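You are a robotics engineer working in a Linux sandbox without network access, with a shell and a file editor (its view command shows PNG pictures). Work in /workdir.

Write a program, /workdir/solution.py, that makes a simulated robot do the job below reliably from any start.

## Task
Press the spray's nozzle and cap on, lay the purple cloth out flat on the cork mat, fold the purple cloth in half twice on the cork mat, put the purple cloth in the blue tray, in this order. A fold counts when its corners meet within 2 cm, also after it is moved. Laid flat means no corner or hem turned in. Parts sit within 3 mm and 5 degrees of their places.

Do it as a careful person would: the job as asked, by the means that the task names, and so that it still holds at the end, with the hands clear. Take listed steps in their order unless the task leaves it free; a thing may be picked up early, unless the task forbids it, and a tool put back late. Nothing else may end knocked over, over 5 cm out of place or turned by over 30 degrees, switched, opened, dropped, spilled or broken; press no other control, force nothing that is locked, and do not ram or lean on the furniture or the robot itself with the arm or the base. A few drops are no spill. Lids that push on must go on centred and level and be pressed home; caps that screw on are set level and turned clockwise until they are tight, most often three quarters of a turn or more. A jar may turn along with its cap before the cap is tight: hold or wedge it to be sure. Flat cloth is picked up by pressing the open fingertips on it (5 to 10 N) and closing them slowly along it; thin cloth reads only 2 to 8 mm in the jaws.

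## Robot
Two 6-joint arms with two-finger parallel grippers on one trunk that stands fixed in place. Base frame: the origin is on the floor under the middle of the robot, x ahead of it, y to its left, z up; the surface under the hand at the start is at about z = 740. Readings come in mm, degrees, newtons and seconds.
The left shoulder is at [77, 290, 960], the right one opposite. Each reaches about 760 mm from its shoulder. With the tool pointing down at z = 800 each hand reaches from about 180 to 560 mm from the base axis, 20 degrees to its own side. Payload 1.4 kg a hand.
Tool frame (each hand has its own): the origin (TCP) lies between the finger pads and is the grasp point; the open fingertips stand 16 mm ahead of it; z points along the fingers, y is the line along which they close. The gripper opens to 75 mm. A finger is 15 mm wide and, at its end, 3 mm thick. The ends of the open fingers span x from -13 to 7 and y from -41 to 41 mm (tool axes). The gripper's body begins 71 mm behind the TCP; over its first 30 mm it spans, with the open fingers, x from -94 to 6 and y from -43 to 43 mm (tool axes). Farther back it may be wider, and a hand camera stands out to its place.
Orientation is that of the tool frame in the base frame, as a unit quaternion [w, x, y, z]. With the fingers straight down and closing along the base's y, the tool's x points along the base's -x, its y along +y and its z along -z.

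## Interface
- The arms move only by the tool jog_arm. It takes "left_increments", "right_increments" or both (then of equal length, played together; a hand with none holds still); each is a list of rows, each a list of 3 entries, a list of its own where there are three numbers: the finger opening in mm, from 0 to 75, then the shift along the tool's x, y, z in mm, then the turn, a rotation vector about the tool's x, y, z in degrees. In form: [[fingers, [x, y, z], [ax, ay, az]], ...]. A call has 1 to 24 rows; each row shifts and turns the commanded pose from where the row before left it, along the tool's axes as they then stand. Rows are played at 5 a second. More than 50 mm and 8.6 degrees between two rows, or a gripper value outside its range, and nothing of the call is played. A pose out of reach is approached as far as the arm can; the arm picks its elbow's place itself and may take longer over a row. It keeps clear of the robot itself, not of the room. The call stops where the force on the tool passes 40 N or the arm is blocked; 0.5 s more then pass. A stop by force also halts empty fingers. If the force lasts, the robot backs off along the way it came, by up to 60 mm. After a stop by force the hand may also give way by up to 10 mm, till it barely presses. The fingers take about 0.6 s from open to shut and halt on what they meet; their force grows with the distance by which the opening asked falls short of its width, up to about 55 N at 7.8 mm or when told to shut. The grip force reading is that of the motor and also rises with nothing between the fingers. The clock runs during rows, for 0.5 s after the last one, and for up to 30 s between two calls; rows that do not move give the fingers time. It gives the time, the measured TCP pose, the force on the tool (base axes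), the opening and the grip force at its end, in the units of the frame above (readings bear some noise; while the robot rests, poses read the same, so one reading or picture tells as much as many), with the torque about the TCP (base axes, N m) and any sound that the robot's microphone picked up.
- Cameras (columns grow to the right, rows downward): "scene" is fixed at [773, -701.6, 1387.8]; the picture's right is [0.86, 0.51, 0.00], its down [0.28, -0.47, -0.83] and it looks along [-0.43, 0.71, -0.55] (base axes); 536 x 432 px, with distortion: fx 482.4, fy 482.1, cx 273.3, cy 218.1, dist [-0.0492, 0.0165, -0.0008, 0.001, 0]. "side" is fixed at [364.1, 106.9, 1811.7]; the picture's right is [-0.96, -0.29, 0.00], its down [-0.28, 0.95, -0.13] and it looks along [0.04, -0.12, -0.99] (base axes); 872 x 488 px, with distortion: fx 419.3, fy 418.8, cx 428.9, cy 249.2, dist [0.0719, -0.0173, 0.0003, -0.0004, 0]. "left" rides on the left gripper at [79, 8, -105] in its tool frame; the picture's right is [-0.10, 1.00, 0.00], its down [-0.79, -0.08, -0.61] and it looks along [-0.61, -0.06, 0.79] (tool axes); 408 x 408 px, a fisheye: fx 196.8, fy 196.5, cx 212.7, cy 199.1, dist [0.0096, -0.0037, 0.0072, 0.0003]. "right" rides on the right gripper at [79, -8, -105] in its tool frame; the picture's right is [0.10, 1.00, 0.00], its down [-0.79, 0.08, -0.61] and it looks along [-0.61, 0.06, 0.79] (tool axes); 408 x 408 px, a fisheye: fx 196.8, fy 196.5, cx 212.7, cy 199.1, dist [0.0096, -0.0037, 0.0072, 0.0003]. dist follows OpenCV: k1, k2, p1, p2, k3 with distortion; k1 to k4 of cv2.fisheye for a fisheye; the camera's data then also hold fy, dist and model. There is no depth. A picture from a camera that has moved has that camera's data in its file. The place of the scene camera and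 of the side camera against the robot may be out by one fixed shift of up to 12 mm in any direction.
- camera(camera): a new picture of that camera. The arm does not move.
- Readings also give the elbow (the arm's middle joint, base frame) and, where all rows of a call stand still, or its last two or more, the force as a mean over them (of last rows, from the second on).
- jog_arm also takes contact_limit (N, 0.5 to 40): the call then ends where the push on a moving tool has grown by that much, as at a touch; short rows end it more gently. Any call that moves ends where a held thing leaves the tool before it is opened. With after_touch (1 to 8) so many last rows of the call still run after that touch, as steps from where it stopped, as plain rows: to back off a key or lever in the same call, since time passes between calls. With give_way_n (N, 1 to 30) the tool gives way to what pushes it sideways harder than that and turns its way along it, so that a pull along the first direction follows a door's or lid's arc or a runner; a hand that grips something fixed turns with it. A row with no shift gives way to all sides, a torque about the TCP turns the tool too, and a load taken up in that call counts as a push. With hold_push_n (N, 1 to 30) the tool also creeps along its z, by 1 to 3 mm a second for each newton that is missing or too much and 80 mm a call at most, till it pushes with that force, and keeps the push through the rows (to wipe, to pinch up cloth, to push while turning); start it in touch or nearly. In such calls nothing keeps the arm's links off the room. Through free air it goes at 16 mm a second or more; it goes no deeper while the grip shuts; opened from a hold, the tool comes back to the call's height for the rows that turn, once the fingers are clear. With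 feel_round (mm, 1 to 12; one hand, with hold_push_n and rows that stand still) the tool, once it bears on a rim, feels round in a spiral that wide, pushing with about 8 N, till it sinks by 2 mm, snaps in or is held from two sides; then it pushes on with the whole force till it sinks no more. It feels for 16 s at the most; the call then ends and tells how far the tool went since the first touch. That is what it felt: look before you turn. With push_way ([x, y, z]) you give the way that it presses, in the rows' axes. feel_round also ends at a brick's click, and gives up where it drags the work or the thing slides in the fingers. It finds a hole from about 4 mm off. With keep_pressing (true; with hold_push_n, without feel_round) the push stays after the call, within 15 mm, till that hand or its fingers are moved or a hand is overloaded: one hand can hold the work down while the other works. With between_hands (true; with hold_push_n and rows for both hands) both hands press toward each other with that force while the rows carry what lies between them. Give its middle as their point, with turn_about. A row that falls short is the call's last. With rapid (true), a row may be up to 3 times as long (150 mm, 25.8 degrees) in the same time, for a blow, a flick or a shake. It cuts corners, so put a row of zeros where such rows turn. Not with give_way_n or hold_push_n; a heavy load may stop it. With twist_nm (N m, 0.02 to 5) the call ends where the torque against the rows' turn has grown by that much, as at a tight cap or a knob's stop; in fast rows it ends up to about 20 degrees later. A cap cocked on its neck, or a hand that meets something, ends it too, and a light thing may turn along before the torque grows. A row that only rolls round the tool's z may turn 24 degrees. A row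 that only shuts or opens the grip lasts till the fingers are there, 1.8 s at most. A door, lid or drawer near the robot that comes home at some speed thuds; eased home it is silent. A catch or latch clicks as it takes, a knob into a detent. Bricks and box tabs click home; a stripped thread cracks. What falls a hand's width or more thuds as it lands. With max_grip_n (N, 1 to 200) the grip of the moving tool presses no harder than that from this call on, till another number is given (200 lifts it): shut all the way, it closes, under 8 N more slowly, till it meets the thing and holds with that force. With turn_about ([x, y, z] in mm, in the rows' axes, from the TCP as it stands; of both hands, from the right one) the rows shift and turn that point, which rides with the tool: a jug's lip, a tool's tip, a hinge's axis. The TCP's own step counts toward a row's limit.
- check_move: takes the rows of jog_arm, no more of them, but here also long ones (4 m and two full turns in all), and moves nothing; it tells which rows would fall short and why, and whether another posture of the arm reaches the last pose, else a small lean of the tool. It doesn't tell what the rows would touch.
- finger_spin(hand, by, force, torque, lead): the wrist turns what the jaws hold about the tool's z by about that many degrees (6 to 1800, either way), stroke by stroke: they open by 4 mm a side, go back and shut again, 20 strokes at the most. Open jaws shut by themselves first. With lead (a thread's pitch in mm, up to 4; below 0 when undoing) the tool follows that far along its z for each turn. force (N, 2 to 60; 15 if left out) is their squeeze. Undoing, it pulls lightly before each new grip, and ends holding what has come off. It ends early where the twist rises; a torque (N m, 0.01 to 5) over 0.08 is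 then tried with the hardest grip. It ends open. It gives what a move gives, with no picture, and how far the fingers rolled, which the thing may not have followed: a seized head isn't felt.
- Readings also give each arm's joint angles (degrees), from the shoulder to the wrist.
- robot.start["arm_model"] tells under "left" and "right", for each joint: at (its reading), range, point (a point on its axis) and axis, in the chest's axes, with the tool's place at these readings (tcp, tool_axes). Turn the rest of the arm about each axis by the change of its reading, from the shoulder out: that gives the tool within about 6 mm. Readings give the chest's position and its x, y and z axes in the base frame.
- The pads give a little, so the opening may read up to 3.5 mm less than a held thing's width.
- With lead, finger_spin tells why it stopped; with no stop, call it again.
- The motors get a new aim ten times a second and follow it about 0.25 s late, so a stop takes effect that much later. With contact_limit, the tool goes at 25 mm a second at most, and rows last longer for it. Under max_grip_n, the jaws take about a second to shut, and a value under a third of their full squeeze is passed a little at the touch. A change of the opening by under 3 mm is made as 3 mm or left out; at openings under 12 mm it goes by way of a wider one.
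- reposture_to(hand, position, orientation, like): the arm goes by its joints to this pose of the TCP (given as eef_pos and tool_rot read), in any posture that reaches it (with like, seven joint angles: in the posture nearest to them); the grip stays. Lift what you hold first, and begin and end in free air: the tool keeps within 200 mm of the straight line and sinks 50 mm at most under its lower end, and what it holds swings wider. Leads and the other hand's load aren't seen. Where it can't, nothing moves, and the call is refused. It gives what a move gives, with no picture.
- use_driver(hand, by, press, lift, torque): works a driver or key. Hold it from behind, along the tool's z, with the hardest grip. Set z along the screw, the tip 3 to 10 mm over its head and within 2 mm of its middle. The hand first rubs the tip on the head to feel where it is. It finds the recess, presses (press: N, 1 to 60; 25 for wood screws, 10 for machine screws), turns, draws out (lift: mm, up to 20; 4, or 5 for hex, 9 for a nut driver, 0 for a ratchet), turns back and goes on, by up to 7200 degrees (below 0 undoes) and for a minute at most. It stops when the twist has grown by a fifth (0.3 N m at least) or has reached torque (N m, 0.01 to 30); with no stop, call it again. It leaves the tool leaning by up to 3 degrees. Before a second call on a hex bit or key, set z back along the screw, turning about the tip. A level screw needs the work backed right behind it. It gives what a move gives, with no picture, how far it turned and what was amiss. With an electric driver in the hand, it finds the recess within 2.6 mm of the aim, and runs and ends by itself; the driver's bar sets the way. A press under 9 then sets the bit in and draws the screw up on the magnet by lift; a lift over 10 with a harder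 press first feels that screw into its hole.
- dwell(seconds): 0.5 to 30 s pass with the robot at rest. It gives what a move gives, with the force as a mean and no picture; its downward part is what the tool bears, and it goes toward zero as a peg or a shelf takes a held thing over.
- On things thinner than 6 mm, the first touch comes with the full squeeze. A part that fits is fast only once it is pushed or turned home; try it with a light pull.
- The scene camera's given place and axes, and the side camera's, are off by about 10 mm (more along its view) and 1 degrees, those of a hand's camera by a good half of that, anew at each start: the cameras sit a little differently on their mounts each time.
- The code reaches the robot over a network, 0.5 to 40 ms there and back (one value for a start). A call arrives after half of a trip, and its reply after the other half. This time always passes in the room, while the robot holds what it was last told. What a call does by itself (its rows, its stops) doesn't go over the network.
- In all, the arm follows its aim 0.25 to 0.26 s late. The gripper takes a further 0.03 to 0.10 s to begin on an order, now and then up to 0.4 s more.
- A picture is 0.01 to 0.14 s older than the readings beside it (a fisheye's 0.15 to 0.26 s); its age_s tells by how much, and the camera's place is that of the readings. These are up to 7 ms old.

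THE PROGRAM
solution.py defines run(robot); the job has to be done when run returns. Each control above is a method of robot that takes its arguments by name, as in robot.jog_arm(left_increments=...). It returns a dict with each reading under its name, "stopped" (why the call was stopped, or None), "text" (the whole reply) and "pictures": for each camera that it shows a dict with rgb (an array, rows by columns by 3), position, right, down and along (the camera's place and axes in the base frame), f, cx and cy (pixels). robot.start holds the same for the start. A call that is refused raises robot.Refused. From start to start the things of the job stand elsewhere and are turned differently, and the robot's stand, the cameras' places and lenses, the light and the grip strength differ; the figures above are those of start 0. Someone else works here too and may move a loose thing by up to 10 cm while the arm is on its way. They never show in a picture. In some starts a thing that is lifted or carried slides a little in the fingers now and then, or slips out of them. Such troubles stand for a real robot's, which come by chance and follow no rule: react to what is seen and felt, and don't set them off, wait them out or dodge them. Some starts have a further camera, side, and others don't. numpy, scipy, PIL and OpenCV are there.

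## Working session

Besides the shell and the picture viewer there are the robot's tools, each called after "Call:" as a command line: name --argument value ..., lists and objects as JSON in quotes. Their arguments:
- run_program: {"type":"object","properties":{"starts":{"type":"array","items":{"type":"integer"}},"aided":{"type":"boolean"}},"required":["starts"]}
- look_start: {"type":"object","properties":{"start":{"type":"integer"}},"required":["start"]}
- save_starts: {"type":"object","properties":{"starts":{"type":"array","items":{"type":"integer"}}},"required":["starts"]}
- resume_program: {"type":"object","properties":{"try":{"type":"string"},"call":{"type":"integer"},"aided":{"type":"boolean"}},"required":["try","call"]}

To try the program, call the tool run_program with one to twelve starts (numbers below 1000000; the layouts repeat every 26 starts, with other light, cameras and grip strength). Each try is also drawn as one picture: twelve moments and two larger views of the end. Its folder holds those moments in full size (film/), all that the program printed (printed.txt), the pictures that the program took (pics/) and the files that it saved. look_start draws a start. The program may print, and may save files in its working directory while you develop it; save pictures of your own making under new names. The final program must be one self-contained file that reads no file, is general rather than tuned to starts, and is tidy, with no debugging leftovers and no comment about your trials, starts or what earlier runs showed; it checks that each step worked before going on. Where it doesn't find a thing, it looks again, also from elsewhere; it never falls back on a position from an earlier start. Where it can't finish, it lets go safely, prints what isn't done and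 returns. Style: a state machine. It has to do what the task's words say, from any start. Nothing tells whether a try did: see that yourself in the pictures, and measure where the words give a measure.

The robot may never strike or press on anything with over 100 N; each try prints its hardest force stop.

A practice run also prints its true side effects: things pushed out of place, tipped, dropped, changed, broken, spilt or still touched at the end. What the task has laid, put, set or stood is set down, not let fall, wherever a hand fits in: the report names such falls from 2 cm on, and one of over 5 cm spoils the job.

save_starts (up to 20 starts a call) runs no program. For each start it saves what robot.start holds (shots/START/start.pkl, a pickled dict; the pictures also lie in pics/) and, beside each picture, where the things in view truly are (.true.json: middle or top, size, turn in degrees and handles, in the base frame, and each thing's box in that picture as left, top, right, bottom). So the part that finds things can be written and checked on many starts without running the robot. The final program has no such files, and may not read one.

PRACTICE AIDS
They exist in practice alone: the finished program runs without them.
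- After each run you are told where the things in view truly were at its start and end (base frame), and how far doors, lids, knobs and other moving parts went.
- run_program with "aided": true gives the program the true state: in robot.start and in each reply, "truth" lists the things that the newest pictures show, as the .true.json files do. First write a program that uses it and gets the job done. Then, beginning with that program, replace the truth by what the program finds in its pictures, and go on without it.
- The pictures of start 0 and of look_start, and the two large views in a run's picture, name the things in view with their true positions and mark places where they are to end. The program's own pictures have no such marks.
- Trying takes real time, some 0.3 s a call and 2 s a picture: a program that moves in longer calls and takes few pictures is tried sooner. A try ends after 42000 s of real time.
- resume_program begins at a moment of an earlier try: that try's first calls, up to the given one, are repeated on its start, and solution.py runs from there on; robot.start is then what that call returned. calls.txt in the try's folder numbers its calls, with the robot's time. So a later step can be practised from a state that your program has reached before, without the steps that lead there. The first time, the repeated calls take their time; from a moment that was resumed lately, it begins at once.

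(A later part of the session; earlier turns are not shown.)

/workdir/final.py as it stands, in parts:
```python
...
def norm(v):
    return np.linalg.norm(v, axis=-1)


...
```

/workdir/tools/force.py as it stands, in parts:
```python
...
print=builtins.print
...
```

Call:
run_program --starts '[312,313,314,315,316,317,318,319,320,321,322,330]'

```text
start 312: the program ran to its end; ended at 1584 s after 1037 calls; force stops 0; side effects: none; picture: runs/153_start312/film.png
truly, at the start (base frame, mm): screen spray bottle middle [486.0, -245.0, 797.0], turned -74.0 degrees; black spray nozzle middle [389.0, -268.0, 748.0], turned 77.0 degrees; teal spray cap middle [341.0, -250.0, 753.0], turned 71.0 degrees; purple cloth middle [371.0, 322.0, 759.0], its own corners [[451.0, 321.0, 743.0], [423.0, 248.0, 741.0], [302.0, 335.0, 741.0], [381.0, 419.0, 741.0]], 24% lying open; cork mat top [438.0, -20.0, 743.0], turned -90.0 degrees; blue tray top [633.0, 310.0, 744.0], turned -90.0 degrees; new display middle [391.0, -406.0, 755.0], turned -90.0 degrees; cracked display middle [458.0, -557.0, 775.0], turned -90.0 degrees; blue keypad cover middle [458.0, -583.0, 777.0], turned -90.0 degrees; small parts board middle [463.0, -406.0, 746.0], turned -90.0 degrees; red scrap tray middle [463.0, -751.0, 752.0], turned -90.0 degrees; blue tray middle [633.0, 310.0, 755.0], turned -90.0 degrees
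truly, at the end (base frame, mm): screen spray bottle middle [485.0, -245.0, 797.0], turned -74.0 degrees; teal spray cap middle [485.0, -245.0, 850.0], turned 151.0 degrees; purple cloth middle [628.0, 303.0, 748.0], its own corners [[594.0, 213.0, 756.0], [582.0, 213.0, 759.0], [581.0, 217.0, 751.0], [584.0, 219.0, 749.0]], 26% lying open; cork mat top [438.0, -20.0, 743.0], turned -90.0 degrees; blue tray top [633.0, 310.0, 744.0], turned -90.0 degrees; new display middle [391.0, -406.0, 755.0], turned -90.0 degrees; small parts board middle [463.0, -406.0, 746.0], turned -90.0 degrees; cracked display middle [458.0, -557.0, 775.0], turned -90.0 degrees; blue keypad cover middle [458.0, -583.0, 777.0], turned -90.0 degrees; blue tray middle [633.0, 310.0, 755.0], turned -90.0 degrees
turn_part: the cap slipped out of the fingers
turn_part: the cap slipped out of the fingers
the cloth does not lie folded in the tray: laying it out again
the second fold's corners do not meet: laying it out again
the first fold's corners do not meet: laying it out again
The nozzle and the cap are on, and the cloth lies in the tray, folded twice.

start 313: the program ran to its end; ended at 2553 s after 1525 calls; force stops 0; side effects: none; picture: runs/153_start313/film.png
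truly, at the start (base frame, mm): screen spray bottle middle [488.0, -296.0, 797.0], turned 156.0 degrees; black spray nozzle middle [517.0, -355.0, 748.0], turned 59.0 degrees; teal spray cap middle [403.0, -334.0, 753.0], turned -171.0 degrees; purple cloth middle [458.0, 277.0, 761.0], its own corners [[535.0, 284.0, 752.0], [497.0, 222.0, 741.0], [389.0, 252.0, 741.0], [397.0, 376.0, 741.0]], 30% lying open; cork mat top [538.0, -70.0, 743.0], turned -90.0 degrees; blue tray top [733.0, 260.0, 744.0], turned -90.0 degrees; new display middle [491.0, -456.0, 755.0], turned -90.0 degrees; cracked display middle [558.0, -607.0, 775.0], turned -90.0 degrees; small parts board middle [563.0, -456.0, 746.0], turned -90.0 degrees; blue keypad cover middle [558.0, -633.0, 777.0], turned -90.0 degrees
truly, at the end (base frame, mm): screen spray bottle middle [488.0, -297.0, 797.0], turned 156.0 degrees; teal spray cap middle [488.0, -297.0, 850.0], turned 50.0 degrees; purple cloth middle [514.0, -50.0, 745.0], its own corners [[369.0, -199.0, 746.0], [655.0, -188.0, 744.0], [662.0, 93.0, 744.0], [367.0, 94.0, 749.0]], 99% lying open; cork mat top [538.0, -70.0, 743.0], turned -90.0 degrees; blue tray top [733.0, 260.0, 744.0], turned -90.0 degrees; new display middle [491.0, -456.0, 755.0], turned -90.0 degrees; small parts board middle [563.0, -456.0, 746.0], turned -90.0 degrees; blue tray middle [733.0, 260.0, 755.0], turned -90.0 degrees
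spread_cloth: the fingers did not get the cloth
the second fold's corners do not meet: laying it out again
the first fold's corners do not meet: laying it out again
the second fold's corners do not meet: laying it out again
the first fold's corners do not meet: laying it out again
spread_cloth: the fingers did not get the cloth
the first fold's corners do not meet: laying it out again
the first fold's corners do not meet: laying it out again
spread_cloth: the cloth was not carried all the way (stopped in row 9 (right hand): the held thing left the tool; the commanded pose is now the measured one)
Not done: the cloth does not lie folded twice in the tray (the time is used up).

start 314: the program ran to its end; ended at 2739 s after 1649 calls; force stops 0; side effects: none; picture: runs/153_start314/film.png
truly, at the start (base frame, mm): screen spray bottle middle [296.0, -281.0, 797.0], turned -51.0 degrees; black spray nozzle middle [410.0, -270.0, 748.0], turned 41.0 degrees; teal spray cap middle [606.0, -227.0, 753.0], turned -101.0 degrees; purple cloth middle [356.0, 263.0, 757.0], its own corners [[438.0, 275.0, 742.0], [401.0, 203.0, 741.0], [280.0, 263.0, 741.0], [300.0, 387.0, 741.0]], 32% lying open; cork mat top [388.0, -20.0, 743.0], turned -90.0 degrees; blue tray top [583.0, 310.0, 744.0], turned -90.0 degrees; new display middle [341.0, -406.0, 755.0], turned -90.0 degrees; cracked display middle [408.0, -557.0, 775.0], turned -90.0 degrees; blue keypad cover middle [408.0, -583.0, 777.0], turned -90.0 degrees; small parts board middle [413.0, -406.0, 746.0], turned -90.0 degrees; red scrap tray middle [413.0, -751.0, 752.0], turned -90.0 degrees; keypad cellphone leaflet middle [647.0, -583.0, 873.0], turned -90.0 degrees
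truly, at the end (base frame, mm): screen spray bottle middle [297.0, -281.0, 797.0], turned -51.0 degrees; teal spray cap middle [297.0, -281.0, 850.0], turned -82.0 degrees; purple cloth middle [412.0, -69.0, 753.0], its own corners [[338.0, -180.0, 747.0], [360.0, -193.0, 761.0], [335.0, 34.0, 744.0], [332.0, 16.0, 757.0]], 34% lying open; cork mat top [388.0, -20.0, 743.0], turned -90.0 degrees; blue tray top [583.0, 311.0, 744.0], turned -90.0 degrees; new display middle [341.0, -406.0, 755.0], turned -90.0 degrees; small parts board middle [413.0, -406.0, 746.0], turned -90.0 degrees; cracked display middle [408.0, -557.0, 775.0], turned -90.0 degrees; blue keypad cover middle [408.0, -583.0, 777.0], turned -90.0 degrees
take_part: the nozzle is not where it was seen
the second fold's corners do not meet: laying it out again
the cloth does not lie folded in the tray: laying it out again
spread_cloth: the cloth was not carried all the way (stopped in row 13 (left hand): the held thing left the tool; the commanded pose is now the measured one)
the first fold's corners do not meet: laying it out again
the first fold's corners do not meet: laying it out again
the first fold's corners do not meet: laying it out again
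spread_cloth: the fingers did not get the cloth
the cloth does not lie folded in the tray: laying it out again
Not done: the cloth does not lie folded twice in the tray (the time is used up).

start 315: the program ran to its end; ended at 2348 s after 1417 calls; force stops 0; side effects: none; picture: runs/153_start315/film.png
truly, at the start (base frame, mm): screen spray bottle middle [352.0, -407.0, 797.0], turned -98.0 degrees; black spray nozzle middle [435.0, -234.0, 748.0], turned -66.0 degrees; teal spray cap middle [425.0, -281.0, 753.0], turned -25.0 degrees; purple cloth middle [435.0, 336.0, 760.0], its own corners [[512.0, 374.0, 743.0], [502.0, 288.0, 742.0], [373.0, 289.0, 741.0], [401.0, 379.0, 793.0]], 24% lying open; cork mat top [488.0, -20.0, 743.0], turned -90.0 degrees; blue tray top [683.0, 310.0, 744.0], turned -90.0 degrees; new display middle [441.0, -406.0, 755.0], turned -90.0 degrees; small parts board middle [513.0, -406.0, 746.0], turned -90.0 degrees
truly, at the end (base frame, mm): screen spray bottle middle [352.0, -406.0, 797.0], turned -98.0 degrees; teal spray cap middle [352.0, -406.0, 850.0], turned -136.0 degrees; purple cloth middle [691.0, 314.0, 751.0], its own corners [[651.0, 224.0, 753.0], [647.0, 230.0, 751.0], [654.0, 229.0, 760.0], [647.0, 228.0, 753.0]], 26% lying open; cork mat top [488.0, -20.0, 743.0], turned -90.0 degrees; blue tray top [683.0, 311.0, 744.0], turned -90.0 degrees; new display middle [441.0, -406.0, 755.0], turned -90.0 degrees; small parts board middle [513.0, -406.0, 746.0], turned -90.0 degrees; steel display retainer middle [508.0, -557.0, 775.0], turned -90.0 degrees; cracked display middle [508.0, -557.0, 775.0], turned -90.0 degrees; blue keypad cover middle [508.0, -583.0, 777.0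], turned -90.0 degrees
the cloth does not lie folded in the tray: laying it out again
the first fold's corners do not meet: laying it out again
the second fold's corners do not meet: laying it out again
spread_cloth: the cloth was not carried all the way (it left the fingers)
the second fold's corners do not meet: laying it out again
the first fold's corners do not meet: laying it out again
the first fold's corners do not meet: laying it out again
the first fold's corners do not meet: laying it out again
The nozzle and the cap are on, and the cloth lies in the tray, folded twice.

start 316: the program ran to its end; ended at 2230 s after 1365 calls; force stops 0; side effects: none; picture: runs/153_start316/film.png
truly, at the start (base frame, mm): screen spray bottle middle [515.0, -283.0, 797.0], turned 98.0 degrees; black spray nozzle middle [438.0, -335.0, 748.0], turned 107.0 degrees; teal spray cap middle [590.0, -305.0, 753.0], turned -175.0 degrees; purple cloth middle [493.0, 298.0, 759.0], its own corners [[562.0, 332.0, 746.0], [539.0, 253.0, 741.0], [437.0, 276.0, 741.0], [420.0, 395.0, 741.0]], 26% lying open; cork mat top [538.0, -70.0, 743.0], turned -90.0 degrees; blue tray top [733.0, 260.0, 744.0], turned -90.0 degrees; new display middle [491.0, -456.0, 755.0], turned -90.0 degrees; cracked display middle [558.0, -607.0, 775.0], turned -90.0 degrees; small parts board middle [563.0, -456.0, 746.0], turned -90.0 degrees; blue keypad cover middle [558.0, -633.0, 777.0], turned -90.0 degrees
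truly, at the end (base frame, mm): screen spray bottle middle [515.0, -282.0, 797.0], turned 98.0 degrees; teal spray cap middle [515.0, -282.0, 850.0], turned -43.0 degrees; purple cloth middle [728.0, 261.0, 749.0], its own corners [[692.0, 170.0, 751.0], [697.0, 169.0, 750.0], [694.0, 170.0, 755.0], [684.0, 169.0, 753.0]], 26% lying open; cork mat top [538.0, -70.0, 743.0], turned -90.0 degrees; blue tray top [734.0, 261.0, 744.0], turned -90.0 degrees; new display middle [491.0, -456.0, 755.0], turned -90.0 degrees; small parts board middle [563.0, -456.0, 746.0], turned -90.0 degrees
stow_cloth: the fingers did not get the cloth
the cloth does not lie folded in the tray: laying it out again
the first fold's corners do not meet: laying it out again
the second fold's corners do not meet: laying it out again
the second fold's corners do not meet: laying it out again
the second fold's corners do not meet: laying it out again
The nozzle and the cap are on, and the cloth lies in the tray, folded twice.

start 317: the program ran to its end; ended at 2604 s after 1532 calls; force stops 0; side effects: none; picture: runs/153_start317/film.png
truly, at the start (base frame, mm): screen spray bottle middle [431.0, -272.0, 797.0], turned 127.0 degrees; black spray nozzle middle [368.0, -245.0, 748.0], turned -67.0 degrees; teal spray cap middle [328.0, -317.0, 753.0], turned 93.0 degrees; purple cloth middle [437.0, 316.0, 762.0], its own corners [[512.0, 361.0, 742.0], [512.0, 274.0, 741.0], [378.0, 270.0, 741.0], [401.0, 403.0, 741.0]], 26% lying open; cork mat top [488.0, -20.0, 743.0], turned -90.0 degrees; blue tray top [683.0, 310.0, 744.0], turned -90.0 degrees
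truly, at the end (base frame, mm): screen spray bottle middle [430.0, -276.0, 797.0], turned 128.0 degrees; teal spray cap middle [430.0, -276.0, 850.0], turned 12.0 degrees; purple cloth middle [447.0, -9.0, 748.0], its own corners [[543.0, -39.0, 744.0], [345.0, -121.0, 744.0], [321.0, 135.0, 750.0], [584.0, 115.0, 754.0]], 78% lying open; cork mat top [488.0, -20.0, 743.0], turned -90.0 degrees; blue tray top [683.0, 310.0, 744.0], turned -90.0 degrees; new display middle [441.0, -406.0, 755.0], turned -90.0 degrees; small parts board middle [513.0, -406.0, 746.0], turned -90.0 degrees; blue tray middle [683.0, 310.0, 755.0], turned -90.0 degrees
the cloth does not lie folded in the tray: laying it out again
the first fold's corners do not meet: laying it out again
the cloth does not lie folded in the tray: laying it out again
spread_cloth: the fingers did not get the cloth
the cloth does not lie folded in the tray: laying it out again
the first fold's corners do not meet: laying it out again
the cloth does not lie folded in the tray: laying it out again
the first fold's corners do not meet: laying it out again
spread_cloth: the cloth is not where it was seen
Not done: the cloth does not lie folded twice in the tray (the time is used up).

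start 318: the program ran to its end; ended at 911 s after 588 calls; force stops 0; side effects: none; picture: runs/153_start318/film.png
truly, at the start (base frame, mm): screen spray bottle middle [599.0, -309.0, 797.0], turned 13.0 degrees; black spray nozzle middle [357.0, -319.0, 748.0], turned -60.0 degrees; teal spray cap middle [430.0, -328.0, 753.0], turned -111.0 degrees; purple cloth middle [398.0, 292.0, 759.0], its own corners [[478.0, 321.0, 741.0], [451.0, 239.0, 742.0], [314.0, 256.0, 741.0], [339.0, 386.0, 741.0]], 28% lying open; cork mat top [438.0, -70.0, 743.0], turned -90.0 degrees; blue tray top [633.0, 260.0, 744.0], turned -90.0 degrees; new display middle [391.0, -456.0, 755.0], turned -90.0 degrees; cracked display middle [458.0, -607.0, 775.0], turned -90.0 degrees; small parts board middle [463.0, -456.0, 746.0], turned -90.0 degrees; blue keypad cover middle [458.0, -633.0, 777.0], turned -90.0 degrees
truly, at the end (base frame, mm): screen spray bottle middle [599.0, -309.0, 797.0], turned 14.0 degrees; teal spray cap middle [599.0, -309.0, 850.0], turned 111.0 degrees; purple cloth middle [635.0, 255.0, 749.0], its own corners [[592.0, 171.0, 749.0], [593.0, 168.0, 747.0], [605.0, 165.0, 762.0], [599.0, 160.0, 755.0]], 27% lying open; cork mat top [438.0, -70.0, 743.0], turned -90.0 degrees; blue tray top [633.0, 260.0, 744.0], turned -90.0 degrees; new display middle [391.0, -456.0, 755.0], turned -90.0 degrees; small parts board middle [463.0, -456.0, 746.0], turned -90.0 degrees; cracked display middle [458.0, -607.0, 775.0], turned -90.0 degrees; blue tray middle [633.0, 260.0, 755.0], turned -90.0 degrees
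spread_cloth: the cloth is not where it was seen
spread_cloth: the cloth was not carried all the way (stopped in row 4 (left hand): the held thing left the tool; the commanded pose is now the measured one)
spread_cloth: the fingers did not get the cloth
The nozzle and the cap are on, and the cloth lies in the tray, folded twice.

start 319: the program ran to its end; ended at 2597 s after 1588 calls; force stops 0; side effects: none; picture: runs/153_start319/film.png
truly, at the start (base frame, mm): screen spray bottle middle [505.0, -295.0, 797.0], turned -22.0 degrees; black spray nozzle middle [681.0, -186.0, 748.0], turned -71.0 degrees; teal spray cap middle [388.0, -263.0, 753.0], turned 121.0 degrees; purple cloth middle [397.0, 373.0, 760.0], its own corners [[476.0, 394.0, 754.0], [451.0, 316.0, 742.0], [315.0, 346.0, 741.0], [344.0, 479.0, 743.0]], 28% lying open; cork mat top [438.0, -20.0, 743.0], turned -90.0 degrees; blue tray top [633.0, 310.0, 744.0], turned -90.0 degrees; new display middle [391.0, -406.0, 755.0], turned -90.0 degrees; cracked display middle [458.0, -557.0, 775.0], turned -90.0 degrees; blue keypad cover middle [458.0, -583.0, 777.0], turned -90.0 degrees; small parts board middle [463.0, -406.0, 746.0], turned -90.0 degrees; red scrap tray middle [463.0, -751.0, 752.0], turned -90.0 degrees; blue tray middle [633.0, 310.0, 755.0], turned -90.0 degrees
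truly, at the end (base frame, mm): screen spray bottle middle [505.0, -296.0, 797.0], turned -22.0 degrees; teal spray cap middle [505.0, -296.0, 850.0], turned -128.0 degrees; purple cloth middle [642.0, 309.0, 750.0], its own corners [[600.0, 223.0, 761.0], [601.0, 227.0, 759.0], [607.0, 219.0, 751.0], [594.0, 229.0, 762.0]], 25% lying open; cork mat top [438.0, -20.0, 743.0], turned -90.0 degrees; blue tray top [633.0, 310.0, 744.0], turned -90.0 degrees; new display middle [391.0, -406.0, 755.0], turned -90.0 degrees; small parts board middle [463.0, -406.0, 746.0], turned -90.0 degrees; cracked display middle [458.0, -557.0, 775.0], turned -90.0 degrees; blue tray middle [633.0, 310.0, 755.0], turned -90.0 degrees; blue keypad cover middle [458.0, -583.0, 777.0], turned -90.0 degrees
the second fold's corners do not meet: laying it out again
the second fold's corners do not meet: laying it out again
the first fold's corners do not meet: laying it out again
the second fold's corners do not meet: laying it out again
the first fold's corners do not meet: laying it out again
the first fold's corners do not meet: laying it out again
spread_cloth: the cloth was not carried all the way (stopped in row 13 (left hand): the held thing left the tool; the commanded pose is now the measured one)
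spread_cloth: the cloth was not carried all the way (stopped in row 4 (right hand): the held thing left the tool; the commanded pose is now the measured one)
the first fold's corners do not meet: laying it out again
Not done: the cloth lies folded in the tray, but its corners were not seen to meet within 2 cm.

start 320: the program ran to its end; ended at 2706 s after 1642 calls; force stops 0; side effects: none; picture: runs/153_start320/film.png
truly, at the start (base frame, mm): screen spray bottle middle [421.0, -311.0, 797.0], turned 146.0 degrees; black spray nozzle middle [319.0, -321.0, 748.0], turned -52.0 degrees; teal spray cap middle [642.0, -341.0, 753.0], turned -154.0 degrees; purple cloth middle [400.0, 219.0, 758.0], its own corners [[483.0, 238.0, 741.0], [443.0, 160.0, 741.0], [324.0, 205.0, 741.0], [348.0, 337.0, 741.0]], 30% lying open; cork mat top [438.0, -70.0, 743.0], turned -90.0 degrees; blue tray top [633.0, 260.0, 744.0], turned -90.0 degrees; new display middle [391.0, -456.0, 755.0], turned -90.0 degrees; cracked display middle [458.0, -607.0, 775.0], turned -90.0 degrees; small parts board middle [463.0, -456.0, 746.0], turned -90.0 degrees; blue keypad cover middle [458.0, -633.0, 777.0], turned -90.0 degrees; blue tray middle [633.0, 260.0, 755.0], turned -90.0 degrees
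truly, at the end (base frame, mm): screen spray bottle middle [420.0, -311.0, 797.0], turned 146.0 degrees; teal spray cap middle [420.0, -311.0, 850.0], turned 83.0 degrees; purple cloth middle [461.0, -40.0, 745.0], its own corners [[594.0, 114.0, 745.0], [331.0, 68.0, 744.0], [332.0, -201.0, 753.0], [612.0, -167.0, 744.0]], 96% lying open; cork mat top [438.0, -70.0, 743.0], turned -90.0 degrees; blue tray top [633.0, 260.0, 744.0], turned -90.0 degrees; new display middle [391.0, -456.0, 755.0], turned -90.0 degrees; small parts board middle [463.0, -456.0, 746.0], turned -90.0 degrees; blue tray middle [633.0, 260.0, 755.0], turned -90.0 degrees
take_part: the nozzle is not where it was seen
the first fold's corners do not meet: laying it out again
stow_cloth: the fingers did not get the cloth
stow_cloth: the fingers did not get the cloth
the cloth does not lie folded in the tray: laying it out again
spread_cloth: the cloth is not where it was seen
the second fold's corners do not meet: laying it out again
look_at_cloth: stopped in row 1 (left hand): the arm was blocked (arm near the other arm); the commanded pose is now the measured one
the second fold's corners do not meet: laying it out again
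spread_cloth: the cloth was not carried all the way (stopped in row 4 (right hand): the held thing left the tool; the commanded pose is now the measured one)
spread_cloth: the fingers did not get the cloth
spread_cloth: the fingers did not get the cloth
look_at_cloth: stopped in row 1 (left hand): the arm was blocked (arm near the other arm); the commanded pose is now the measured one
look_at_cloth: stopped in row 2 (left hand): the arm was blocked (arm near the other arm); the commanded pose is now the measured one
spread_cloth: the cloth is not where it was seen
the first fold's corners do not meet: laying it out again
the first fold's corners do not meet: laying it out again
Not done: the cloth does not lie folded twice in the tray (the time is used up).

start 321: the program ran to its end; ended at 2339 s after 1414 calls; force stops 0; side effects: none; picture: runs/153_start321/film.png
truly, at the start (base frame, mm): screen spray bottle middle [411.0, -402.0, 797.0], turned 3.0 degrees; black spray nozzle middle [370.0, -285.0, 748.0], turned 41.0 degrees; teal spray cap middle [592.0, -337.0, 753.0], turned -72.0 degrees; purple cloth middle [469.0, 280.0, 760.0], its own corners [[550.0, 273.0, 742.0], [493.0, 208.0, 741.0], [391.0, 303.0, 741.0], [492.0, 371.0, 741.0]], 26% lying open; cork mat top [538.0, -70.0, 743.0], turned -90.0 degrees; blue tray top [733.0, 260.0, 744.0], turned -90.0 degrees; new display middle [491.0, -456.0, 755.0], turned -90.0 degrees; cracked display middle [558.0, -607.0, 775.0], turned -90.0 degrees; blue keypad cover middle [558.0, -633.0, 777.0], turned -90.0 degrees; small parts board middle [563.0, -456.0, 746.0], turned -90.0 degrees
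truly, at the end (base frame, mm): screen spray bottle middle [413.0, -399.0, 797.0], turned 3.0 degrees; teal spray cap middle [413.0, -399.0, 850.0], turned -93.0 degrees; purple cloth middle [726.0, 258.0, 749.0], its own corners [[704.0, 163.0, 745.0], [698.0, 166.0, 745.0], [695.0, 163.0, 748.0], [699.0, 176.0, 761.0]], 26% lying open; cork mat top [538.0, -70.0, 743.0], turned -90.0 degrees; blue tray top [733.0, 260.0, 744.0], turned -90.0 degrees; new display middle [491.0, -456.0, 755.0], turned -90.0 degrees; small parts board middle [563.0, -456.0, 746.0], turned -90.0 degrees
the cloth does not lie folded in the tray: laying it out again
the first fold's corners do not meet: laying it out again
the second fold's corners do not meet: laying it out again
the first fold's corners do not meet: laying it out again
fold_first: the cloth was not carried all the way (stopped in row 12 (right hand): the held thing left the tool; the commanded pose is now the measured one)
the first fold's corners do not meet: laying it out again
spread_cloth: the cloth was not carried all the way (stopped in row 4 (left hand): the held thing left the tool; the commanded pose is now the measured one)
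the first fold's corners do not meet: laying it out again
Not done: the cloth lies folded in the tray, but its corners were not seen to meet within 2 cm.

start 322: the program ran to its end; ended at 2563 s after 1490 calls; force stops 0; side effects: none; picture: runs/153_start322/film.png
truly, at the start (base frame, mm): screen spray bottle middle [462.0, -276.0, 797.0], turned -55.0 degrees; black spray nozzle middle [406.0, -268.0, 748.0], turned -148.0 degrees; teal spray cap middle [629.0, -252.0, 753.0], turned 48.0 degrees; purple cloth middle [472.0, 343.0, 759.0], its own corners [[556.0, 360.0, 741.0], [522.0, 282.0, 742.0], [387.0, 318.0, 741.0], [416.0, 461.0, 741.0]], 31% lying open; cork mat top [538.0, -20.0, 743.0], turned -90.0 degrees; blue tray top [733.0, 310.0, 744.0], turned -90.0 degrees; new display middle [491.0, -406.0, 755.0], turned -90.0 degrees; cracked display middle [558.0, -557.0, 775.0], turned -90.0 degrees; blue keypad cover middle [558.0, -583.0, 777.0], turned -90.0 degrees; small parts board middle [563.0, -406.0, 746.0], turned -90.0 degrees
truly, at the end (base frame, mm): screen spray bottle middle [461.0, -278.0, 797.0], turned -55.0 degrees; teal spray cap middle [461.0, -278.0, 850.0], turned 79.0 degrees; purple cloth middle [519.0, -5.0, 745.0], its own corners [[374.0, -153.0, 746.0], [380.0, 135.0, 744.0], [662.0, 143.0, 744.0], [656.0, -143.0, 744.0]], 99% lying open; cork mat top [538.0, -20.0, 743.0], turned -90.0 degrees; blue tray top [733.0, 310.0, 744.0], turned -90.0 degrees; blue tray middle [733.0, 310.0, 755.0], turned -90.0 degrees; small parts board middle [563.0, -406.0, 746.0], turned -90.0 degrees; new display middle [491.0, -406.0, 755.0], turned -90.0 degrees; cracked display middle [558.0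, -557.0, 775.0], turned -90.0 degrees; blue keypad cover middle [558.0, -583.0, 777.0], turned -90.0 degrees; keypad cellphone leaflet middle [797.0, -583.0, 873.0], turned -90.0 degrees
the second fold's corners do not meet: laying it out again
the first fold's corners do not meet: laying it out again
the second fold's corners do not meet: laying it out again
the first fold's corners do not meet: laying it out again
the cloth does not lie folded in the tray: laying it out again
Not done: the cloth does not lie folded twice in the tray (the time is used up).

start 330: the program ran to its end; ended at 2774 s after 1661 calls; force stops 0; side effects: none; picture: runs/153_start330/film.png
truly, at the start (base frame, mm): screen spray bottle middle [549.0, -191.0, 797.0], turned 0.0 degrees; black spray nozzle middle [313.0, -230.0, 748.0], turned 25.0 degrees; teal spray cap middle [471.0, -260.0, 753.0], turned 61.0 degrees; purple cloth middle [378.0, 318.0, 758.0], its own corners [[451.0, 365.0, 742.0], [455.0, 282.0, 743.0], [313.0, 261.0, 741.0], [305.0, 397.0, 741.0]], 29% lying open; cork mat top [438.0, 30.0, 743.0], turned -90.0 degrees; blue tray top [633.0, 360.0, 744.0], turned -90.0 degrees; new display middle [391.0, -356.0, 755.0], turned -90.0 degrees; cracked display middle [458.0, -507.0, 775.0], turned -90.0 degrees; blue keypad cover middle [458.0, -533.0, 777.0], turned -90.0 degrees; small parts board middle [463.0, -356.0, 746.0], turned -90.0 degrees; red scrap tray middle [463.0, -701.0, 752.0], turned -90.0 degrees
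truly, at the end (base frame, mm): screen spray bottle middle [548.0, -189.0, 797.0], turned 0.0 degrees; teal spray cap middle [548.0, -189.0, 850.0], turned -95.0 degrees; purple cloth middle [638.0, 360.0, 751.0], its own corners [[605.0, 269.0, 745.0], [598.0, 275.0, 751.0], [614.0, 263.0, 751.0], [597.0, 276.0, 747.0]], 26% lying open; cork mat top [438.0, 30.0, 743.0], turned -90.0 degrees; blue tray top [633.0, 360.0, 744.0], turned -90.0 degrees; new display middle [391.0, -356.0, 755.0], turned -90.0 degrees; small parts board middle [463.0, -356.0, 746.0], turned -90.0 degrees; cracked display middle [458.0, -507.0, 775.0], turned -90.0 degrees; blue keypad cover middle [458.0, -533.0, 777.0], turned -90.0 degrees; blue tray middle [633.0, 360.0, 755.0], turned -90.0 degrees
take_part: the nozzle is not where it was seen
spread_cloth: the cloth was not carried all the way (stopped in row 16 (left hand): the held thing left the tool; the commanded pose is now the measured one)
the first fold's corners do not meet: laying it out again
take_end: the cloth's corners are out of reach
take_end: the cloth's corners are out of reach
take_end: the cloth's corners are out of reach
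the once folded cloth's end could not be taken: laying it out again
the first fold's corners do not meet: laying it out again
open_strip: the fingers did not get the cloth
spread_cloth: the cloth was not carried all the way (stopped in row 3 (right hand): the held thing left the tool; the commanded pose is now the measured one)
spread_cloth: the cloth was not carried all the way (stopped in row 4 (left hand): the held thing left the tool; the commanded pose is now the measured one)
spread_cloth: the cloth was not carried all the way (stopped in row 10 (right hand): the held thing left the tool; the commanded pose is now the measured one)
the first fold's corners do not meet: laying it out again
take_end: the cloth's corners are out of reach
take_end: the cloth's corners are out of reach
take_end: the cloth's corners are out of reach
the once folded cloth's end could not be taken: laying it out again
the first fold's corners do not meet: laying it out again
take_end: the cloth's corners are out of reach
take_end: the cloth's corners are out of reach
take_end: the cloth's corners are out of reach
the once folded cloth's end could not be taken: laying it out again
the first fold's corners do not meet: laying it out again
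the first fold's corners do not meet: laying it out again
Not done: the cloth lies folded in the tray, but its corners were not seen to meet within 2 cm.
```

```bash
cd /workdir && cp final.py solution.py && python3 - <<'E'
import numpy as np
C={312:[[594,213,756],[582,213,759],[581,217,751],[584,219,749]],315:[[651,224,753],[647,230,751],[654,229,760],[647,228,753]],316:[[692,170,751],[697,169,750],[694,170,755],[684,169,753]],318:[[592,171,749],[593,168,747],[605,165,762],[599,160,755]],319:[[600,223,761],[601,227,759],[607,219,751],[594,229,762]],321:[[704,163,745],[698,166,745],[695,163,748],[699,176,761]],330:[[605,269,745],[598,275,751],[614,263,751],[597,276,747]]}
for k,c in C.items():
    c=np.array(c,float); d=c[:,None]-c; print(k,np.linalg.norm(d,axis=-1).max().round(1),np.linalg.norm(d[...,:2],axis=-1).max().round(1))
E
grep -c "out of reach" runs/148_start*/printed.txt runs/153_start*/printed.txt | grep -v ":0"; sort runs/148_start304/printed.txt | cut -c1-80 | uniq -c | sort -rn | head; cat tools/force.py; sed -n 1,130p src/fold.py
```

```text
312 14.5 13.6
315 11.4 7.2
316 13.3 13.0
318 19.4 14.3
319 19.7 16.4
321 21.2 13.9
330 21.8 21.4
runs/148_start304/printed.txt:7
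runs/153_start330/printed.txt:9
     15 the first fold's corners do not meet: laying it out again
      9 the second fold's corners do not meet: laying it out again
      6 take_end: the cloth's corners are out of reach
      5 spread_cloth: the fingers did not get the cloth
      5 recover: there is no clear way for the arms
      2 the once folded cloth's end could not be taken: laying it out again
      1 the cloth does not lie folded in the tray: laying it out again
      1 take_end: the fingers did not get both layers
      1 spread_cloth: the cloth's corners are out of reach
      1 spread_cloth: the cloth was not carried all the way (stopped in row 4 (right han
# usage: force.py layout state flat|strip|stripx|quarter [PAR overrides]  : one state against the fake robot
exec(open('/workdir/tools/fake.py').read())
import sys
print=builtins.print
def log(*a):
    if str(a[0]).strip() not in('hover','QUAD','halves','tray'): print(*[np.round(x,1) if isinstance(x,float) else x for x in a])
def rel(tag,arms,way,wish): print('   ',tag,int(angle_between(arms[0].axes,wish)),end='')
def show(*a): pass
def spy(t): pass
def mark(*a): pass
def rect(c,hx,hy,yaw=0): return (np.array([[hx,hy],[-hx,hy],[-hx,-hy],[hx,-hy]])@rot(2,yaw)[:2,:2].T+c[:2])
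_held=held
def held(t,holds):
    _held(t,holds)
    if t=='pulled': f.poly=f.poly+[-(max(f.poly[:,0].max()+m[0]-strip_edge(rig),0)-12),0]
    if t=='lifted': pass
_rise=rise
def rise(rig,arms,by=UP*70.):
    _rise(rig,arms,by)
    if abs(by[2]-30.)<.1: f.poly=np.minimum(f.poly,[999,f.poly[:,1].max()-45])
if len(sys.argv)>4: PAR.update(eval(sys.argv[4]))
for n in map(int,sys.argv[1].split(',')):
    f,job=make(n,[[0,0]]*4); rig=job.rig; m=rig.mat.centre; print('=====',n,m)
    f.poly=dict(flat=rect(work_place(rig)-m,148,148,2),strip=rect(np.clip(vec(460.,-70.,743.)-m,[-8,10,0],[8,10,0]),148,73,-28),s52=rect(vec(452.,-27.,743.)-m,148,73,-28),stripy=rect(vec(strip_edge(rig)-74-m[0],work_place(rig)[1]-m[1],0),74,146,1),stripx=rect(vec(-25,0,0),148,73,-2),
      quarter=rect(vec(strip_edge(rig)-74-m[0],work_place(rig)[1]-m[1]-73,0),73,73,0))[sys.argv[3]]
    job.rig.tray=Tray(m+[195,330,0],0.); job.seen=survey(rig); job.held_last=[c.point for c in job.seen.corners if (c.point-job.seen.centre)[0]*int(os.environ.get('HELD',0))>0]; [step(getattr(job,n)) for n in sys.argv[2].split(',')]


# ---------------------------------------------------------------- folding and stowing
# For a fold, corners are taken by their edges, led over an arc and laid on the other corners.

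class Hold:
    """A corner of the cloth, from which one edge runs along a way and the other to a side.

    To take it, one finger pins the cloth at a depth and an inset while the other rakes the edge that lies across the way toward it.
    The hand's yaw is chosen so that it can afterwards come back by a turn."""

    DEPTH, INSET, OUTSIDE = 21.0, 14.0, 10.0

    def __init__(self, corner, way, side, depth=DEPTH, inset=INSET, turn=0.0):
        self.corner, self.way, self.side = corner, way, side
        self.depth, self.inset, self.turn = depth, inset, turn

    @classmethod
    def on(cls, quad, way, side, *place):
        """The hold at that corner of a quadrangle whose edges run nearest to a way and a side."""
        axis = np.abs(unit(quad.ways) @ way).argmax() % 2
        line = unit(quad.ways[axis] - quad.ways[axis + 2])
        way = line * np.sign(line @ way)
        side = np.cross(UP, way) * np.sign(np.cross(UP, way) @ side)
        return cls(quad.corners[(quad.corners @ (way + side)).argmin()], way, side, *place)

    @property
    def pin(self):
        return self.corner + self.way * self.depth + self.side * self.inset

    def grid(self, onward, aside, z=MAT_Z + 2.0):
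        """Points at distances from the corner; rows run along the way."""
        return at_height(self.corner, z) + onward[:, None, None] * self.way + aside[None, :, None] * self.side

    def sight(self, views, sideways=True, reach=70.0):
        """Put the corner where views show it, within reach of where it was taken to be."""
        steps = np.arange(-reach, reach + 20.0)
        grid = self.grid(steps, steps)
        cloth, ground = (np.max([view.sample(kind(view.image), grid) for view in views], axis=0) for kind in (purple, bare))
        patches = blobs(ndimage.binary_opening((cloth > 0.5) & (ground < 0.5), iterations=2), 400)
        if not patches:
            raise Failed("the cloth's corner is not to be seen")
        cells = np.argwhere(patches[0])
        tip, edges = cells[cells.sum(1).argmin()], []
        for axis in (0, 1):
            lines = np.arange(tip[1 - axis] + 6, min(tip[1 - axis] + 30, len(steps)))
            edges.append(np.median(patches[0].argmax(axis)[lines]) if len(lines) else tip[axis])
        onward, aside = (tip + edges) / 2.0 + steps[0] - 0.5
        self.corner = self.corner + onward * self.way + aside * self.side * sideways
        tag(views[-1], 'corner'); log('   corner', ints([onward, aside]), at_corner(self))


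def rake_postures(holds):
    """Postures with level jaws that close along the holds' ways."""
    tilts = np.arange(-35.0, 56.0, 2.5)
    options = {arm: np.vstack([tool_axes(np.full_like(tilts, heading(hold.way) + turn), tilts) for turn in (-90.0, 90.0)])
               for arm, hold in holds.items()}
    yaws = {arm: heading(-options[arm][..., 0]) for arm in holds}
    spots = {arm: hold.pin - hold.way * hold.depth * 0.7 for arm, hold in holds.items()}
    costs = {arm: np.tile((tilts - 12.0) ** 2 / 40.0, 2) + 0.2 * np.abs(wrap(yaws[arm] - outward(arm, hold.pin)))
             + 1000.0 * (np.abs(wrap(yaws[arm] - hold.turn + arm.kin.sign * 25.0)) > 105.0)
             + 1000.0 * (arm.rig.tray.beside(spots[arm]) < 28.0) for arm, hold in holds.items()}
    return spots, *best_postures(spots, options, costs, (0.0, 60.0))


def slide(rig, holds, postures, openings, push, clear, dip, leads):
    """Press the fingertips down from a clear height, one on each pin, and slide the other, a dip lower, through openings.

    The hand leads against the finger's friction, and presses less where the jaws are nearly shut."""
    def pose(arm, opening, height, ahead=0.0, share=1.0):
        way = holds[arm].way
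        axes = from_rotvec(np.cross(way, UP) * np.degrees(share * dip / max(opening, 16.0))) @ postures[arm]
        return tip_pose(holds[arm].pin + way * (ahead - opening / 2.0) + UP * (height - dip / 2.0), axes)

    def command(arm, goal, force):
        give = arm.kin.deflection(arm.q, arm.LINK_GIVE + arm.MOTOR_GIVE) * -force
        (point, axes), (aim, aim_axes) = hovers[arm], arm.aimed
        return goal[0] + aim - point + give[:3], from_rotvec(give[3:]) @ aim_axes @ axes.T @ goal[1]

    hovers = {arm: pose(arm, openings[0], clear) for arm in holds}
    rig.play({arm: path(arm.aimed, hovers[arm], 15.0) + [None] for arm in holds}, dict.fromkeys(holds, openings[:1]))
    for _ in range(2):
        settle(rig, hovers)
    rows = [(openings[0], height, 0.0, 1.0, 0.0) for height in np.arange(clear - 7.0, 3.0, -7.0)]
    rows += [(openings[0], 2.0, 0.0, 1.0, push * share) for share in (0.0, 0.5, 1.0, 1.0, 1.0)]
    for k, opening in enumerate(openings[1:]):
        share = np.interp(opening, (4.0, 16.0), (0.25, 1.0))
        rows.append((opening, 2.0, leads[0] * min(k + 1, 3) * share + leads[1] * min(k + 1, 6) / 6.0, share, push * share))
    rows += rows[-1:] * 3
    poses, done = {arm: [command(arm, pose(arm, *row[:4]), row[4]) for row in rows] for arm in holds}, 0
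    while done < len(rows):
        done += slip_row(rig.play({arm: poses[arm][done:] for arm in holds}, dict.fromkeys(holds, [row[0] for row in rows[done:]]),
                                  exact=True, max_grip_n=200.0)) or len(rows)
    log('   rake', [(arm.side[0], h.depth, yt(postures[arm]), ints(rot(2, -heading(h.way)) @ (tip_of(arm.pose) - h.pin)), arm.width, round(arm.force[2])) for arm, h in holds.items()])


def take(rig, seen, holds, layers=1):
    """Look at corners from close by, take them and lift them a little. A hand that gets nothing tries again, farther in."""
    push, dip, leads, slack = (7.0, 1.3, (2.0, 0.0), 0.0) if layers == 1 else (20.0, 1.6, (3.0, 4.0), 8.0)
    empty = holds
    for views in (seen.views, [], []):
        spots, postures, cost = rake_postures(empty)
        if cost > 1000.0:
            raise Failed("the cloth's corners are out of reach")
        for arm, view in hover(rig, seen, spots, postures).items():
            holds[arm].sight(views + [view], bool(views), 28.0 if views else 45.0)
        openings = np.linspace(max(hold.depth for hold in empty.values()) + Hold.OUTSIDE, SHUT, 10)
        slide(rig, empty, postures, openings, push, 14.0, dip, leads)
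        rig.play({arm: path(arm.pose, (arm.point + UP * 14.0 + hold.way * slack, arm.axes)) for arm, hold in empty.items()})
        held('taken', holds)
        empty = {arm: hold for arm, hold in holds.items() if arm not in holding(rig, FIRM)}
        if not empty:
            return
        for arm, hold in empty.items():
            arm.fingers(30.0, 3)
            hold.depth += 4.0
    raise Failed("the fingers did not get the cloth")


def let_fall(rig, ways, opening, heights, sweep=0.0):
    """Open the jaws forward along ways, level them, and sweep on, so that the rear finger lays the held edges over.

    The heights, over the mat, are that of the sweep and the least for the front finger."""
    plans = {}
    for arm, way in ways.items():
        start, first = tip_of(arm.aimed), arm.aimed[1]
        front = first[:, 1] * np.sign(first[:, 1] @ way)
        lean = -np.degrees(np.arcsin(front[2]))
        rows = [(width, 0.0, 0.0) for width in np.linspace(SHUT, opening, 5)[1:]] + [(opening, share, 0.0) for share in (0.25, 0.5, 0.75, 1.0)]
        rows += [(opening, 1.0, onward) for onward in np.linspace(0.0, sweep, 7)[1:]] * (sweep > 0.0)
```

```bash
cd /workdir && sed -n 130,250p src/fold.py; grep -n "def strain" -A32 src/plan.py; grep -n "def best_postures" -A26 src/cloth.py src/plan.py; ls runs/153_start330/film | head -20
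```

```text
        rows += [(opening, 1.0, onward) for onward in np.linspace(0.0, sweep, 7)[1:]] * (sweep > 0.0)
        plans[arm] = []
        for width, share, onward in rows:
            turn = leaning(np.eye(3), way, -share * np.clip(lean, 0.0, 33.0))
            reach = turn @ front * width
            rear = max(start[2] + share * (MAT_Z + heights[0] - start[2]) * (sweep > 0.0), MAT_Z + heights[1] - reach[2])
            plans[arm].append(tip_pose(at_height(start, rear) + way * onward + reach / 2.0, turn @ first))
    rig.play(plans, dict.fromkeys(ways, [row[0] for row in rows]))
    rise(rig, list(ways), UP * 50.0)


def put_back(rig, arm, hold):
    """Lay a corner down where it was taken."""
    rig.play({arm: path(arm.aimed, tip_pose(hold.pin + UP * 10.0, arm.aimed[1]), 12.0)})
    let_fall(rig, {arm: -hold.way}, 24.0, (0.0, 0.0))
    lying('put', {arm: hold})


def take_pair(rig, seen, hold):
    """Take two corners that lie on each other with the right hand. The left hand's camera shows if the lower one stays behind."""
    arm = rig.right
    for _ in range(3):
        take(rig, seen, {arm: hold}, 2)
        rise(rig, [arm], UP * 30.0 + hold.way * 16.0)
        glide(rig, {rig.left: (hold.corner + vec(-60.0, 200.0, 190.0), tool_axes(-50.0, 15.0))})
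        view, spots = rig.left.glimpse(), hold.grid(np.arange(14.0, 36.0), np.arange(6.0, 26.0))
        cloth, ground = (np.mean(view.sample(kind(view.image), spots) > 0.5) for kind in (purple, bare))
        lying('far', {arm: Hold.on(Quad(seen), -hold.way, hold.side, 0.)}, False); tag(view, 'under'); log('   under', round(float(cloth), 2), round(float(ground), 2)); held('lifted', {arm: hold})
        if arm in holding(rig) and arm.width > 1.95 and ground >= cloth:
            return
        put_back(rig, arm, hold)
        hold.depth += 2.0
    raise Failed("the fingers did not get both layers")


def leaning(axes, way, degrees):
    """A posture leaned so that the hand's body leads along a way."""
    return from_rotvec(np.cross(UP, way) * degrees) @ axes


def lay_on(rig, goals, tips, opening, heights, sweep):
    """Bring the fingertips exactly to points before the goals, and let the held corners fall on these."""
    settle(rig, {arm: tip_pose(tip, arm.aimed[1]) for arm, tip in tips.items()})
    lying('down', goals, False)
    let_fall(rig, {arm: -goal.way for arm, goal in goals.items()}, opening, heights, sweep)
    lying('laid', goals, False)


def fold_away(rig, holds, goals, pull):
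    """Draw the cloth nearer by its held near corners, and lay these on the far ones.

    Where the hands cannot come back far enough, they do the rest of the pull by rising."""
    def go(starts, ends, stages, step=16.0):
        """Stages are shares of the ways from starts to ends, heights and leans."""
        carry(rig, {arm: [starts[arm] + (ends[arm] - starts[arm]) * share + UP * height for share, height, _ in stages] for arm in holds},
              {arm: [leaning(postures[arm], -back, lean) for *_, lean in stages] for arm in holds}, step)

    def ends():
        return {arm: goal.pin - goal.way * 2.0 + goal.side * (4.0 if arm is rig.left else -5.5) for arm, goal in goals.items()}

    postures = {arm: tool_axes(heading(-arm.axes[:, 0]), 12.0) for arm in holds}
    first = {arm: at_height(tip_of(arm.pose), MAT_Z) for arm in holds}
    back = -sum(hold.way for hold in holds.values()) / 2.0
    level = np.clip(min(point[0] for point in first.values()) - 235.0, 0.0, pull)
    nearest, starts = ({arm: point + back * length for arm, point in first.items()} for length in (level, pull))
    top = max(22.0, np.sqrt((pull - level) * 310.0))
    go(first, nearest, [(0.03, 22.0, 0.0), (0.35, 22.0, 0.0), (0.7, 22.0, 0.0), (1.0, 22.0, 0.0), (1.0, top, 0.0)], 14.0)
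    for goal in goals.values():
        goal.corner = goal.corner + back * max(pull - 15.0, 0.0)
    held('pulled', holds); lying('far', goals, False)
    arc = [(0.04, 35.0, 0.0), (0.22, 70.0, 0.0), (0.46, 112.0, 0.0), (0.66, 92.0, 0.0)]
    go(starts, ends(), [stage for stage in arc if stage[0] * 250.0 > pull - level])
    for arm, goal in goals.items():
        goal.sight([arm.glimpse()])
    go(starts, ends(), [(0.76, 68.0, 0.0), (0.9, 34.0, 15.0), (1.0, 11.0, 15.0)], 10.0)
    lay_on(rig, goals, {arm: end + UP * 11.0 for arm, end in ends().items()}, 22.0, (9.0, 5.0), 24.0)


# Stages of the second fold: the hand's bearing from the crease, its height, its share of the first distance, its turn, lean and added tilt.
SWING = [(20, 65, 0.97, -5, 5, -5), (45, 90, 0.97, -20, 10, -10), (70, 75, 0.98, -35, 15, -15), (90, 58, 0.98, -45, 20, -15),
         (110, 50, 0.98, -45, 25, -15), (130, 46, 0.98, -35, 30, -15), (150, 42, 0.98, -22, 35, -15), (168, 32, 0.99, -8, 40, -15),
         (180, 15, 1.0, 0, 40, -15)]


def fold_across(rig, hold, goal):
    """Lay the held end of the once folded cloth on its other end.

    The hand swings low and wide about the loose end of the new crease, so that the rest of the flap rolls over after it.
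    The less room it has to lean at the end, the farther the corners fall from it, so it stops short."""
    arm = rig.right
    start, first = at_height(tip_of(arm.pose), MAT_Z), np.degrees(np.arcsin(-arm.axes[2, 0]))
    _, height, _, _, lean, tilt = SWING[-1]
    less = np.arange(0.0, 51.0, 5.0)
    last = np.array([leaning(tool_axes(heading(hold.way) + 90.0, first + tilt), hold.way, lean - each) for each in less])
    most = lean - less[(strain(arm, *tip_pose(goal.pin + UP * height, last)) + 2.0 * less).argmin()]
    log('   lean', most)
    middle = (start + goal.pin + goal.way * ((lean - most) / 7.0 - 1.5) - goal.side * 2.5) / 2.0
    points, postures = [], []
    for bearing, height, share, turn, lean, tilt in SWING:
        level = np.sqrt(share ** 2 - ((height - 14.0) / norm(start - middle)) ** 2)
        points.append(middle + rot(2, bearing) @ (start - middle) * level + UP * height)
        postures.append(rot(2, turn) @ leaning(tool_axes(heading(hold.way) + 90.0, first + tilt), hold.way, min(lean, most)))
    carry(rig, {arm: points}, {arm: postures}, 13.0)
    both('arc', arm, hold, goal, postures[-1])
    lay_on(rig, {arm: goal}, {arm: points[-1]}, 18.0, (12.0, 8.0), 26.0)


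def over_tray(rig, sights):
    """Views by the left hand's camera from places (x, y from the mat's middle) and yaws, one after the other."""
    for x, y, yaw in sights:
        pose = vec(min(rig.mat.centre[0], 500.0) + x, rig.mat.centre[1] + y, 1000.0), tool_axes(yaw, 35.0)
        glide(rig, {rig.left: pose, rig.right: home(rig.right)}, {rig.left: [OPEN]})
        yield rig.left.look()


def find_tray(rig):
    """Place the tray by the left hand's camera and the fixed ones, from as many places as it takes."""
    views = [view for view in map(rig.look, rig.fixed) if view.placed]
    for view in over_tray(rig, [(0.0, 260.0, 15.0), (-60.0, 300.0, 0.0), (20.0, 150.0, 40.0)]):
        views.append(view)
        tray = Tray.find([view], rig.mat) or Tray.find(views, rig.mat)
89:def strain(arm, point, axes, lifts=(0.0,), spare=3.0, posts=None):
90-    """A cost for what poses lack of reach and room, also when lifted; 1000 or more if they cannot be taken."""
91-    cost = 0.0
92-    for lift in lifts:
93-        margin = arm.margin(point + UP * lift, axes)
94-        room = headroom(balls(arm, point + UP * lift, axes), arm.rig, posts)
95-        cost = cost + 1000.0 * (margin < spare) + 4.0 * np.maximum(8.0 - margin, 0.0)
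96-        cost = cost + 1000.0 * (room < 2.0) + 2.0 * np.maximum(12.0 - room, 0.0)
97-    return cost
98-
99-
100-def best_postures(tips, options, costs, lifts=(0.0,)):
101-    """The cheapest of each arm's options for its fingertips' spot that keep the arms apart, and the cost of them all."""
102-    arms = list(tips)
103-    costs = [costs[arm] + strain(arm, *tip_pose(tips[arm], options[arm]), lifts) for arm in arms]
104-    order = [np.argsort(cost)[:150] for cost in costs]
105-    if len(arms) == 1:
106-        return {arms[0]: options[arms[0]][order[0][0]]}, costs[0].min()
107-    apart = np.inf
108-    for lift in {0.0, 1.7 * lifts[-1]}:
109-        first, second = (balls(arm, *tip_pose(tips[arm] + UP * lift, options[arm][best])) for arm, best in zip(arms, order))
110-        apart = np.minimum(apart, gap(first[:, None], second[None]))
111-    total = costs[0][order[0]][:, None] + costs[1][order[1]] + 1000.0 * (apart < 30.0) + 4.0 * np.maximum(60.0 - apart, 0.0)
112-    picks = np.unravel_index(total.argmin(), total.shape)
113-    return {arm: options[arm][best[pick]] for arm, best, pick in zip(arms, order, picks)}, total.min()
114-
115-
116-def home(arm):
117-    """A pose at the arm's own side, clear of the work."""
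118-    return vec(300.0, arm.rig.mat.centre[1] + 395.0 if arm is arm.rig.left else -290.0, 1030.0), tool_axes(0.0, 5.0)
119-
120-
121-def lifted(arm, angles):
src/plan.py:100:def best_postures(tips, options, costs, lifts=(0.0,)):
src/plan.py-101-    """The cheapest of each arm's options for its fingertips' spot that keep the arms apart, and the cost of them all."""
src/plan.py-102-    arms = list(tips)
src/plan.py-103-    costs = [costs[arm] + strain(arm, *tip_pose(tips[arm], options[arm]), lifts) for arm in arms]
src/plan.py-104-    order = [np.argsort(cost)[:150] for cost in costs]
src/plan.py-105-    if len(arms) == 1:
src/plan.py-106-        return {arms[0]: options[arms[0]][order[0][0]]}, costs[0].min()
src/plan.py-107-    apart = np.inf
src/plan.py-108-    for lift in {0.0, 1.7 * lifts[-1]}:
src/plan.py-109-        first, second = (balls(arm, *tip_pose(tips[arm] + UP * lift, options[arm][best])) for arm, best in zip(arms, order))
src/plan.py-110-        apart = np.minimum(apart, gap(first[:, None], second[None]))
src/plan.py-111-    total = costs[0][order[0]][:, None] + costs[1][order[1]] + 1000.0 * (apart < 30.0) + 4.0 * np.maximum(60.0 - apart, 0.0)
src/plan.py-112-    picks = np.unravel_index(total.argmin(), total.shape)
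src/plan.py-113-    return {arm: options[arm][best[pick]] for arm, best, pick in zip(arms, order, picks)}, total.min()
src/plan.py-114-
src/plan.py-115-
src/plan.py-116-def home(arm):
src/plan.py-117-    """A pose at the arm's own side, clear of the work."""
src/plan.py-118-    return vec(300.0, arm.rig.mat.centre[1] + 395.0 if arm is arm.rig.left else -290.0, 1030.0), tool_axes(0.0, 5.0)
src/plan.py-119-
src/plan.py-120-
src/plan.py-121-def lifted(arm, angles):
src/plan.py-122-    """The joint angles with the hand raised straight up, over the bottle's height if it reaches that far."""
src/plan.py-123-    point, axes = arm.model.tool(angles)
src/plan.py-124-    heights = [z for z in np.arange(935.0, point[2], -15.0) if arm.margin(at_height(point, z), axes) > 0.0]
src/plan.py-125-    return arm.model.joints(at_height(point, heights[0]), axes) if heights else angles
src/plan.py-126-
00_0s.png
01_58s.png
02_150s.png
03_286s.png
04_559s.png
05_771s.png
06_955s.png
07_1307s.png
08_1791s.png
09_2201s.png
10_2580s.png
11_2774s.png
```

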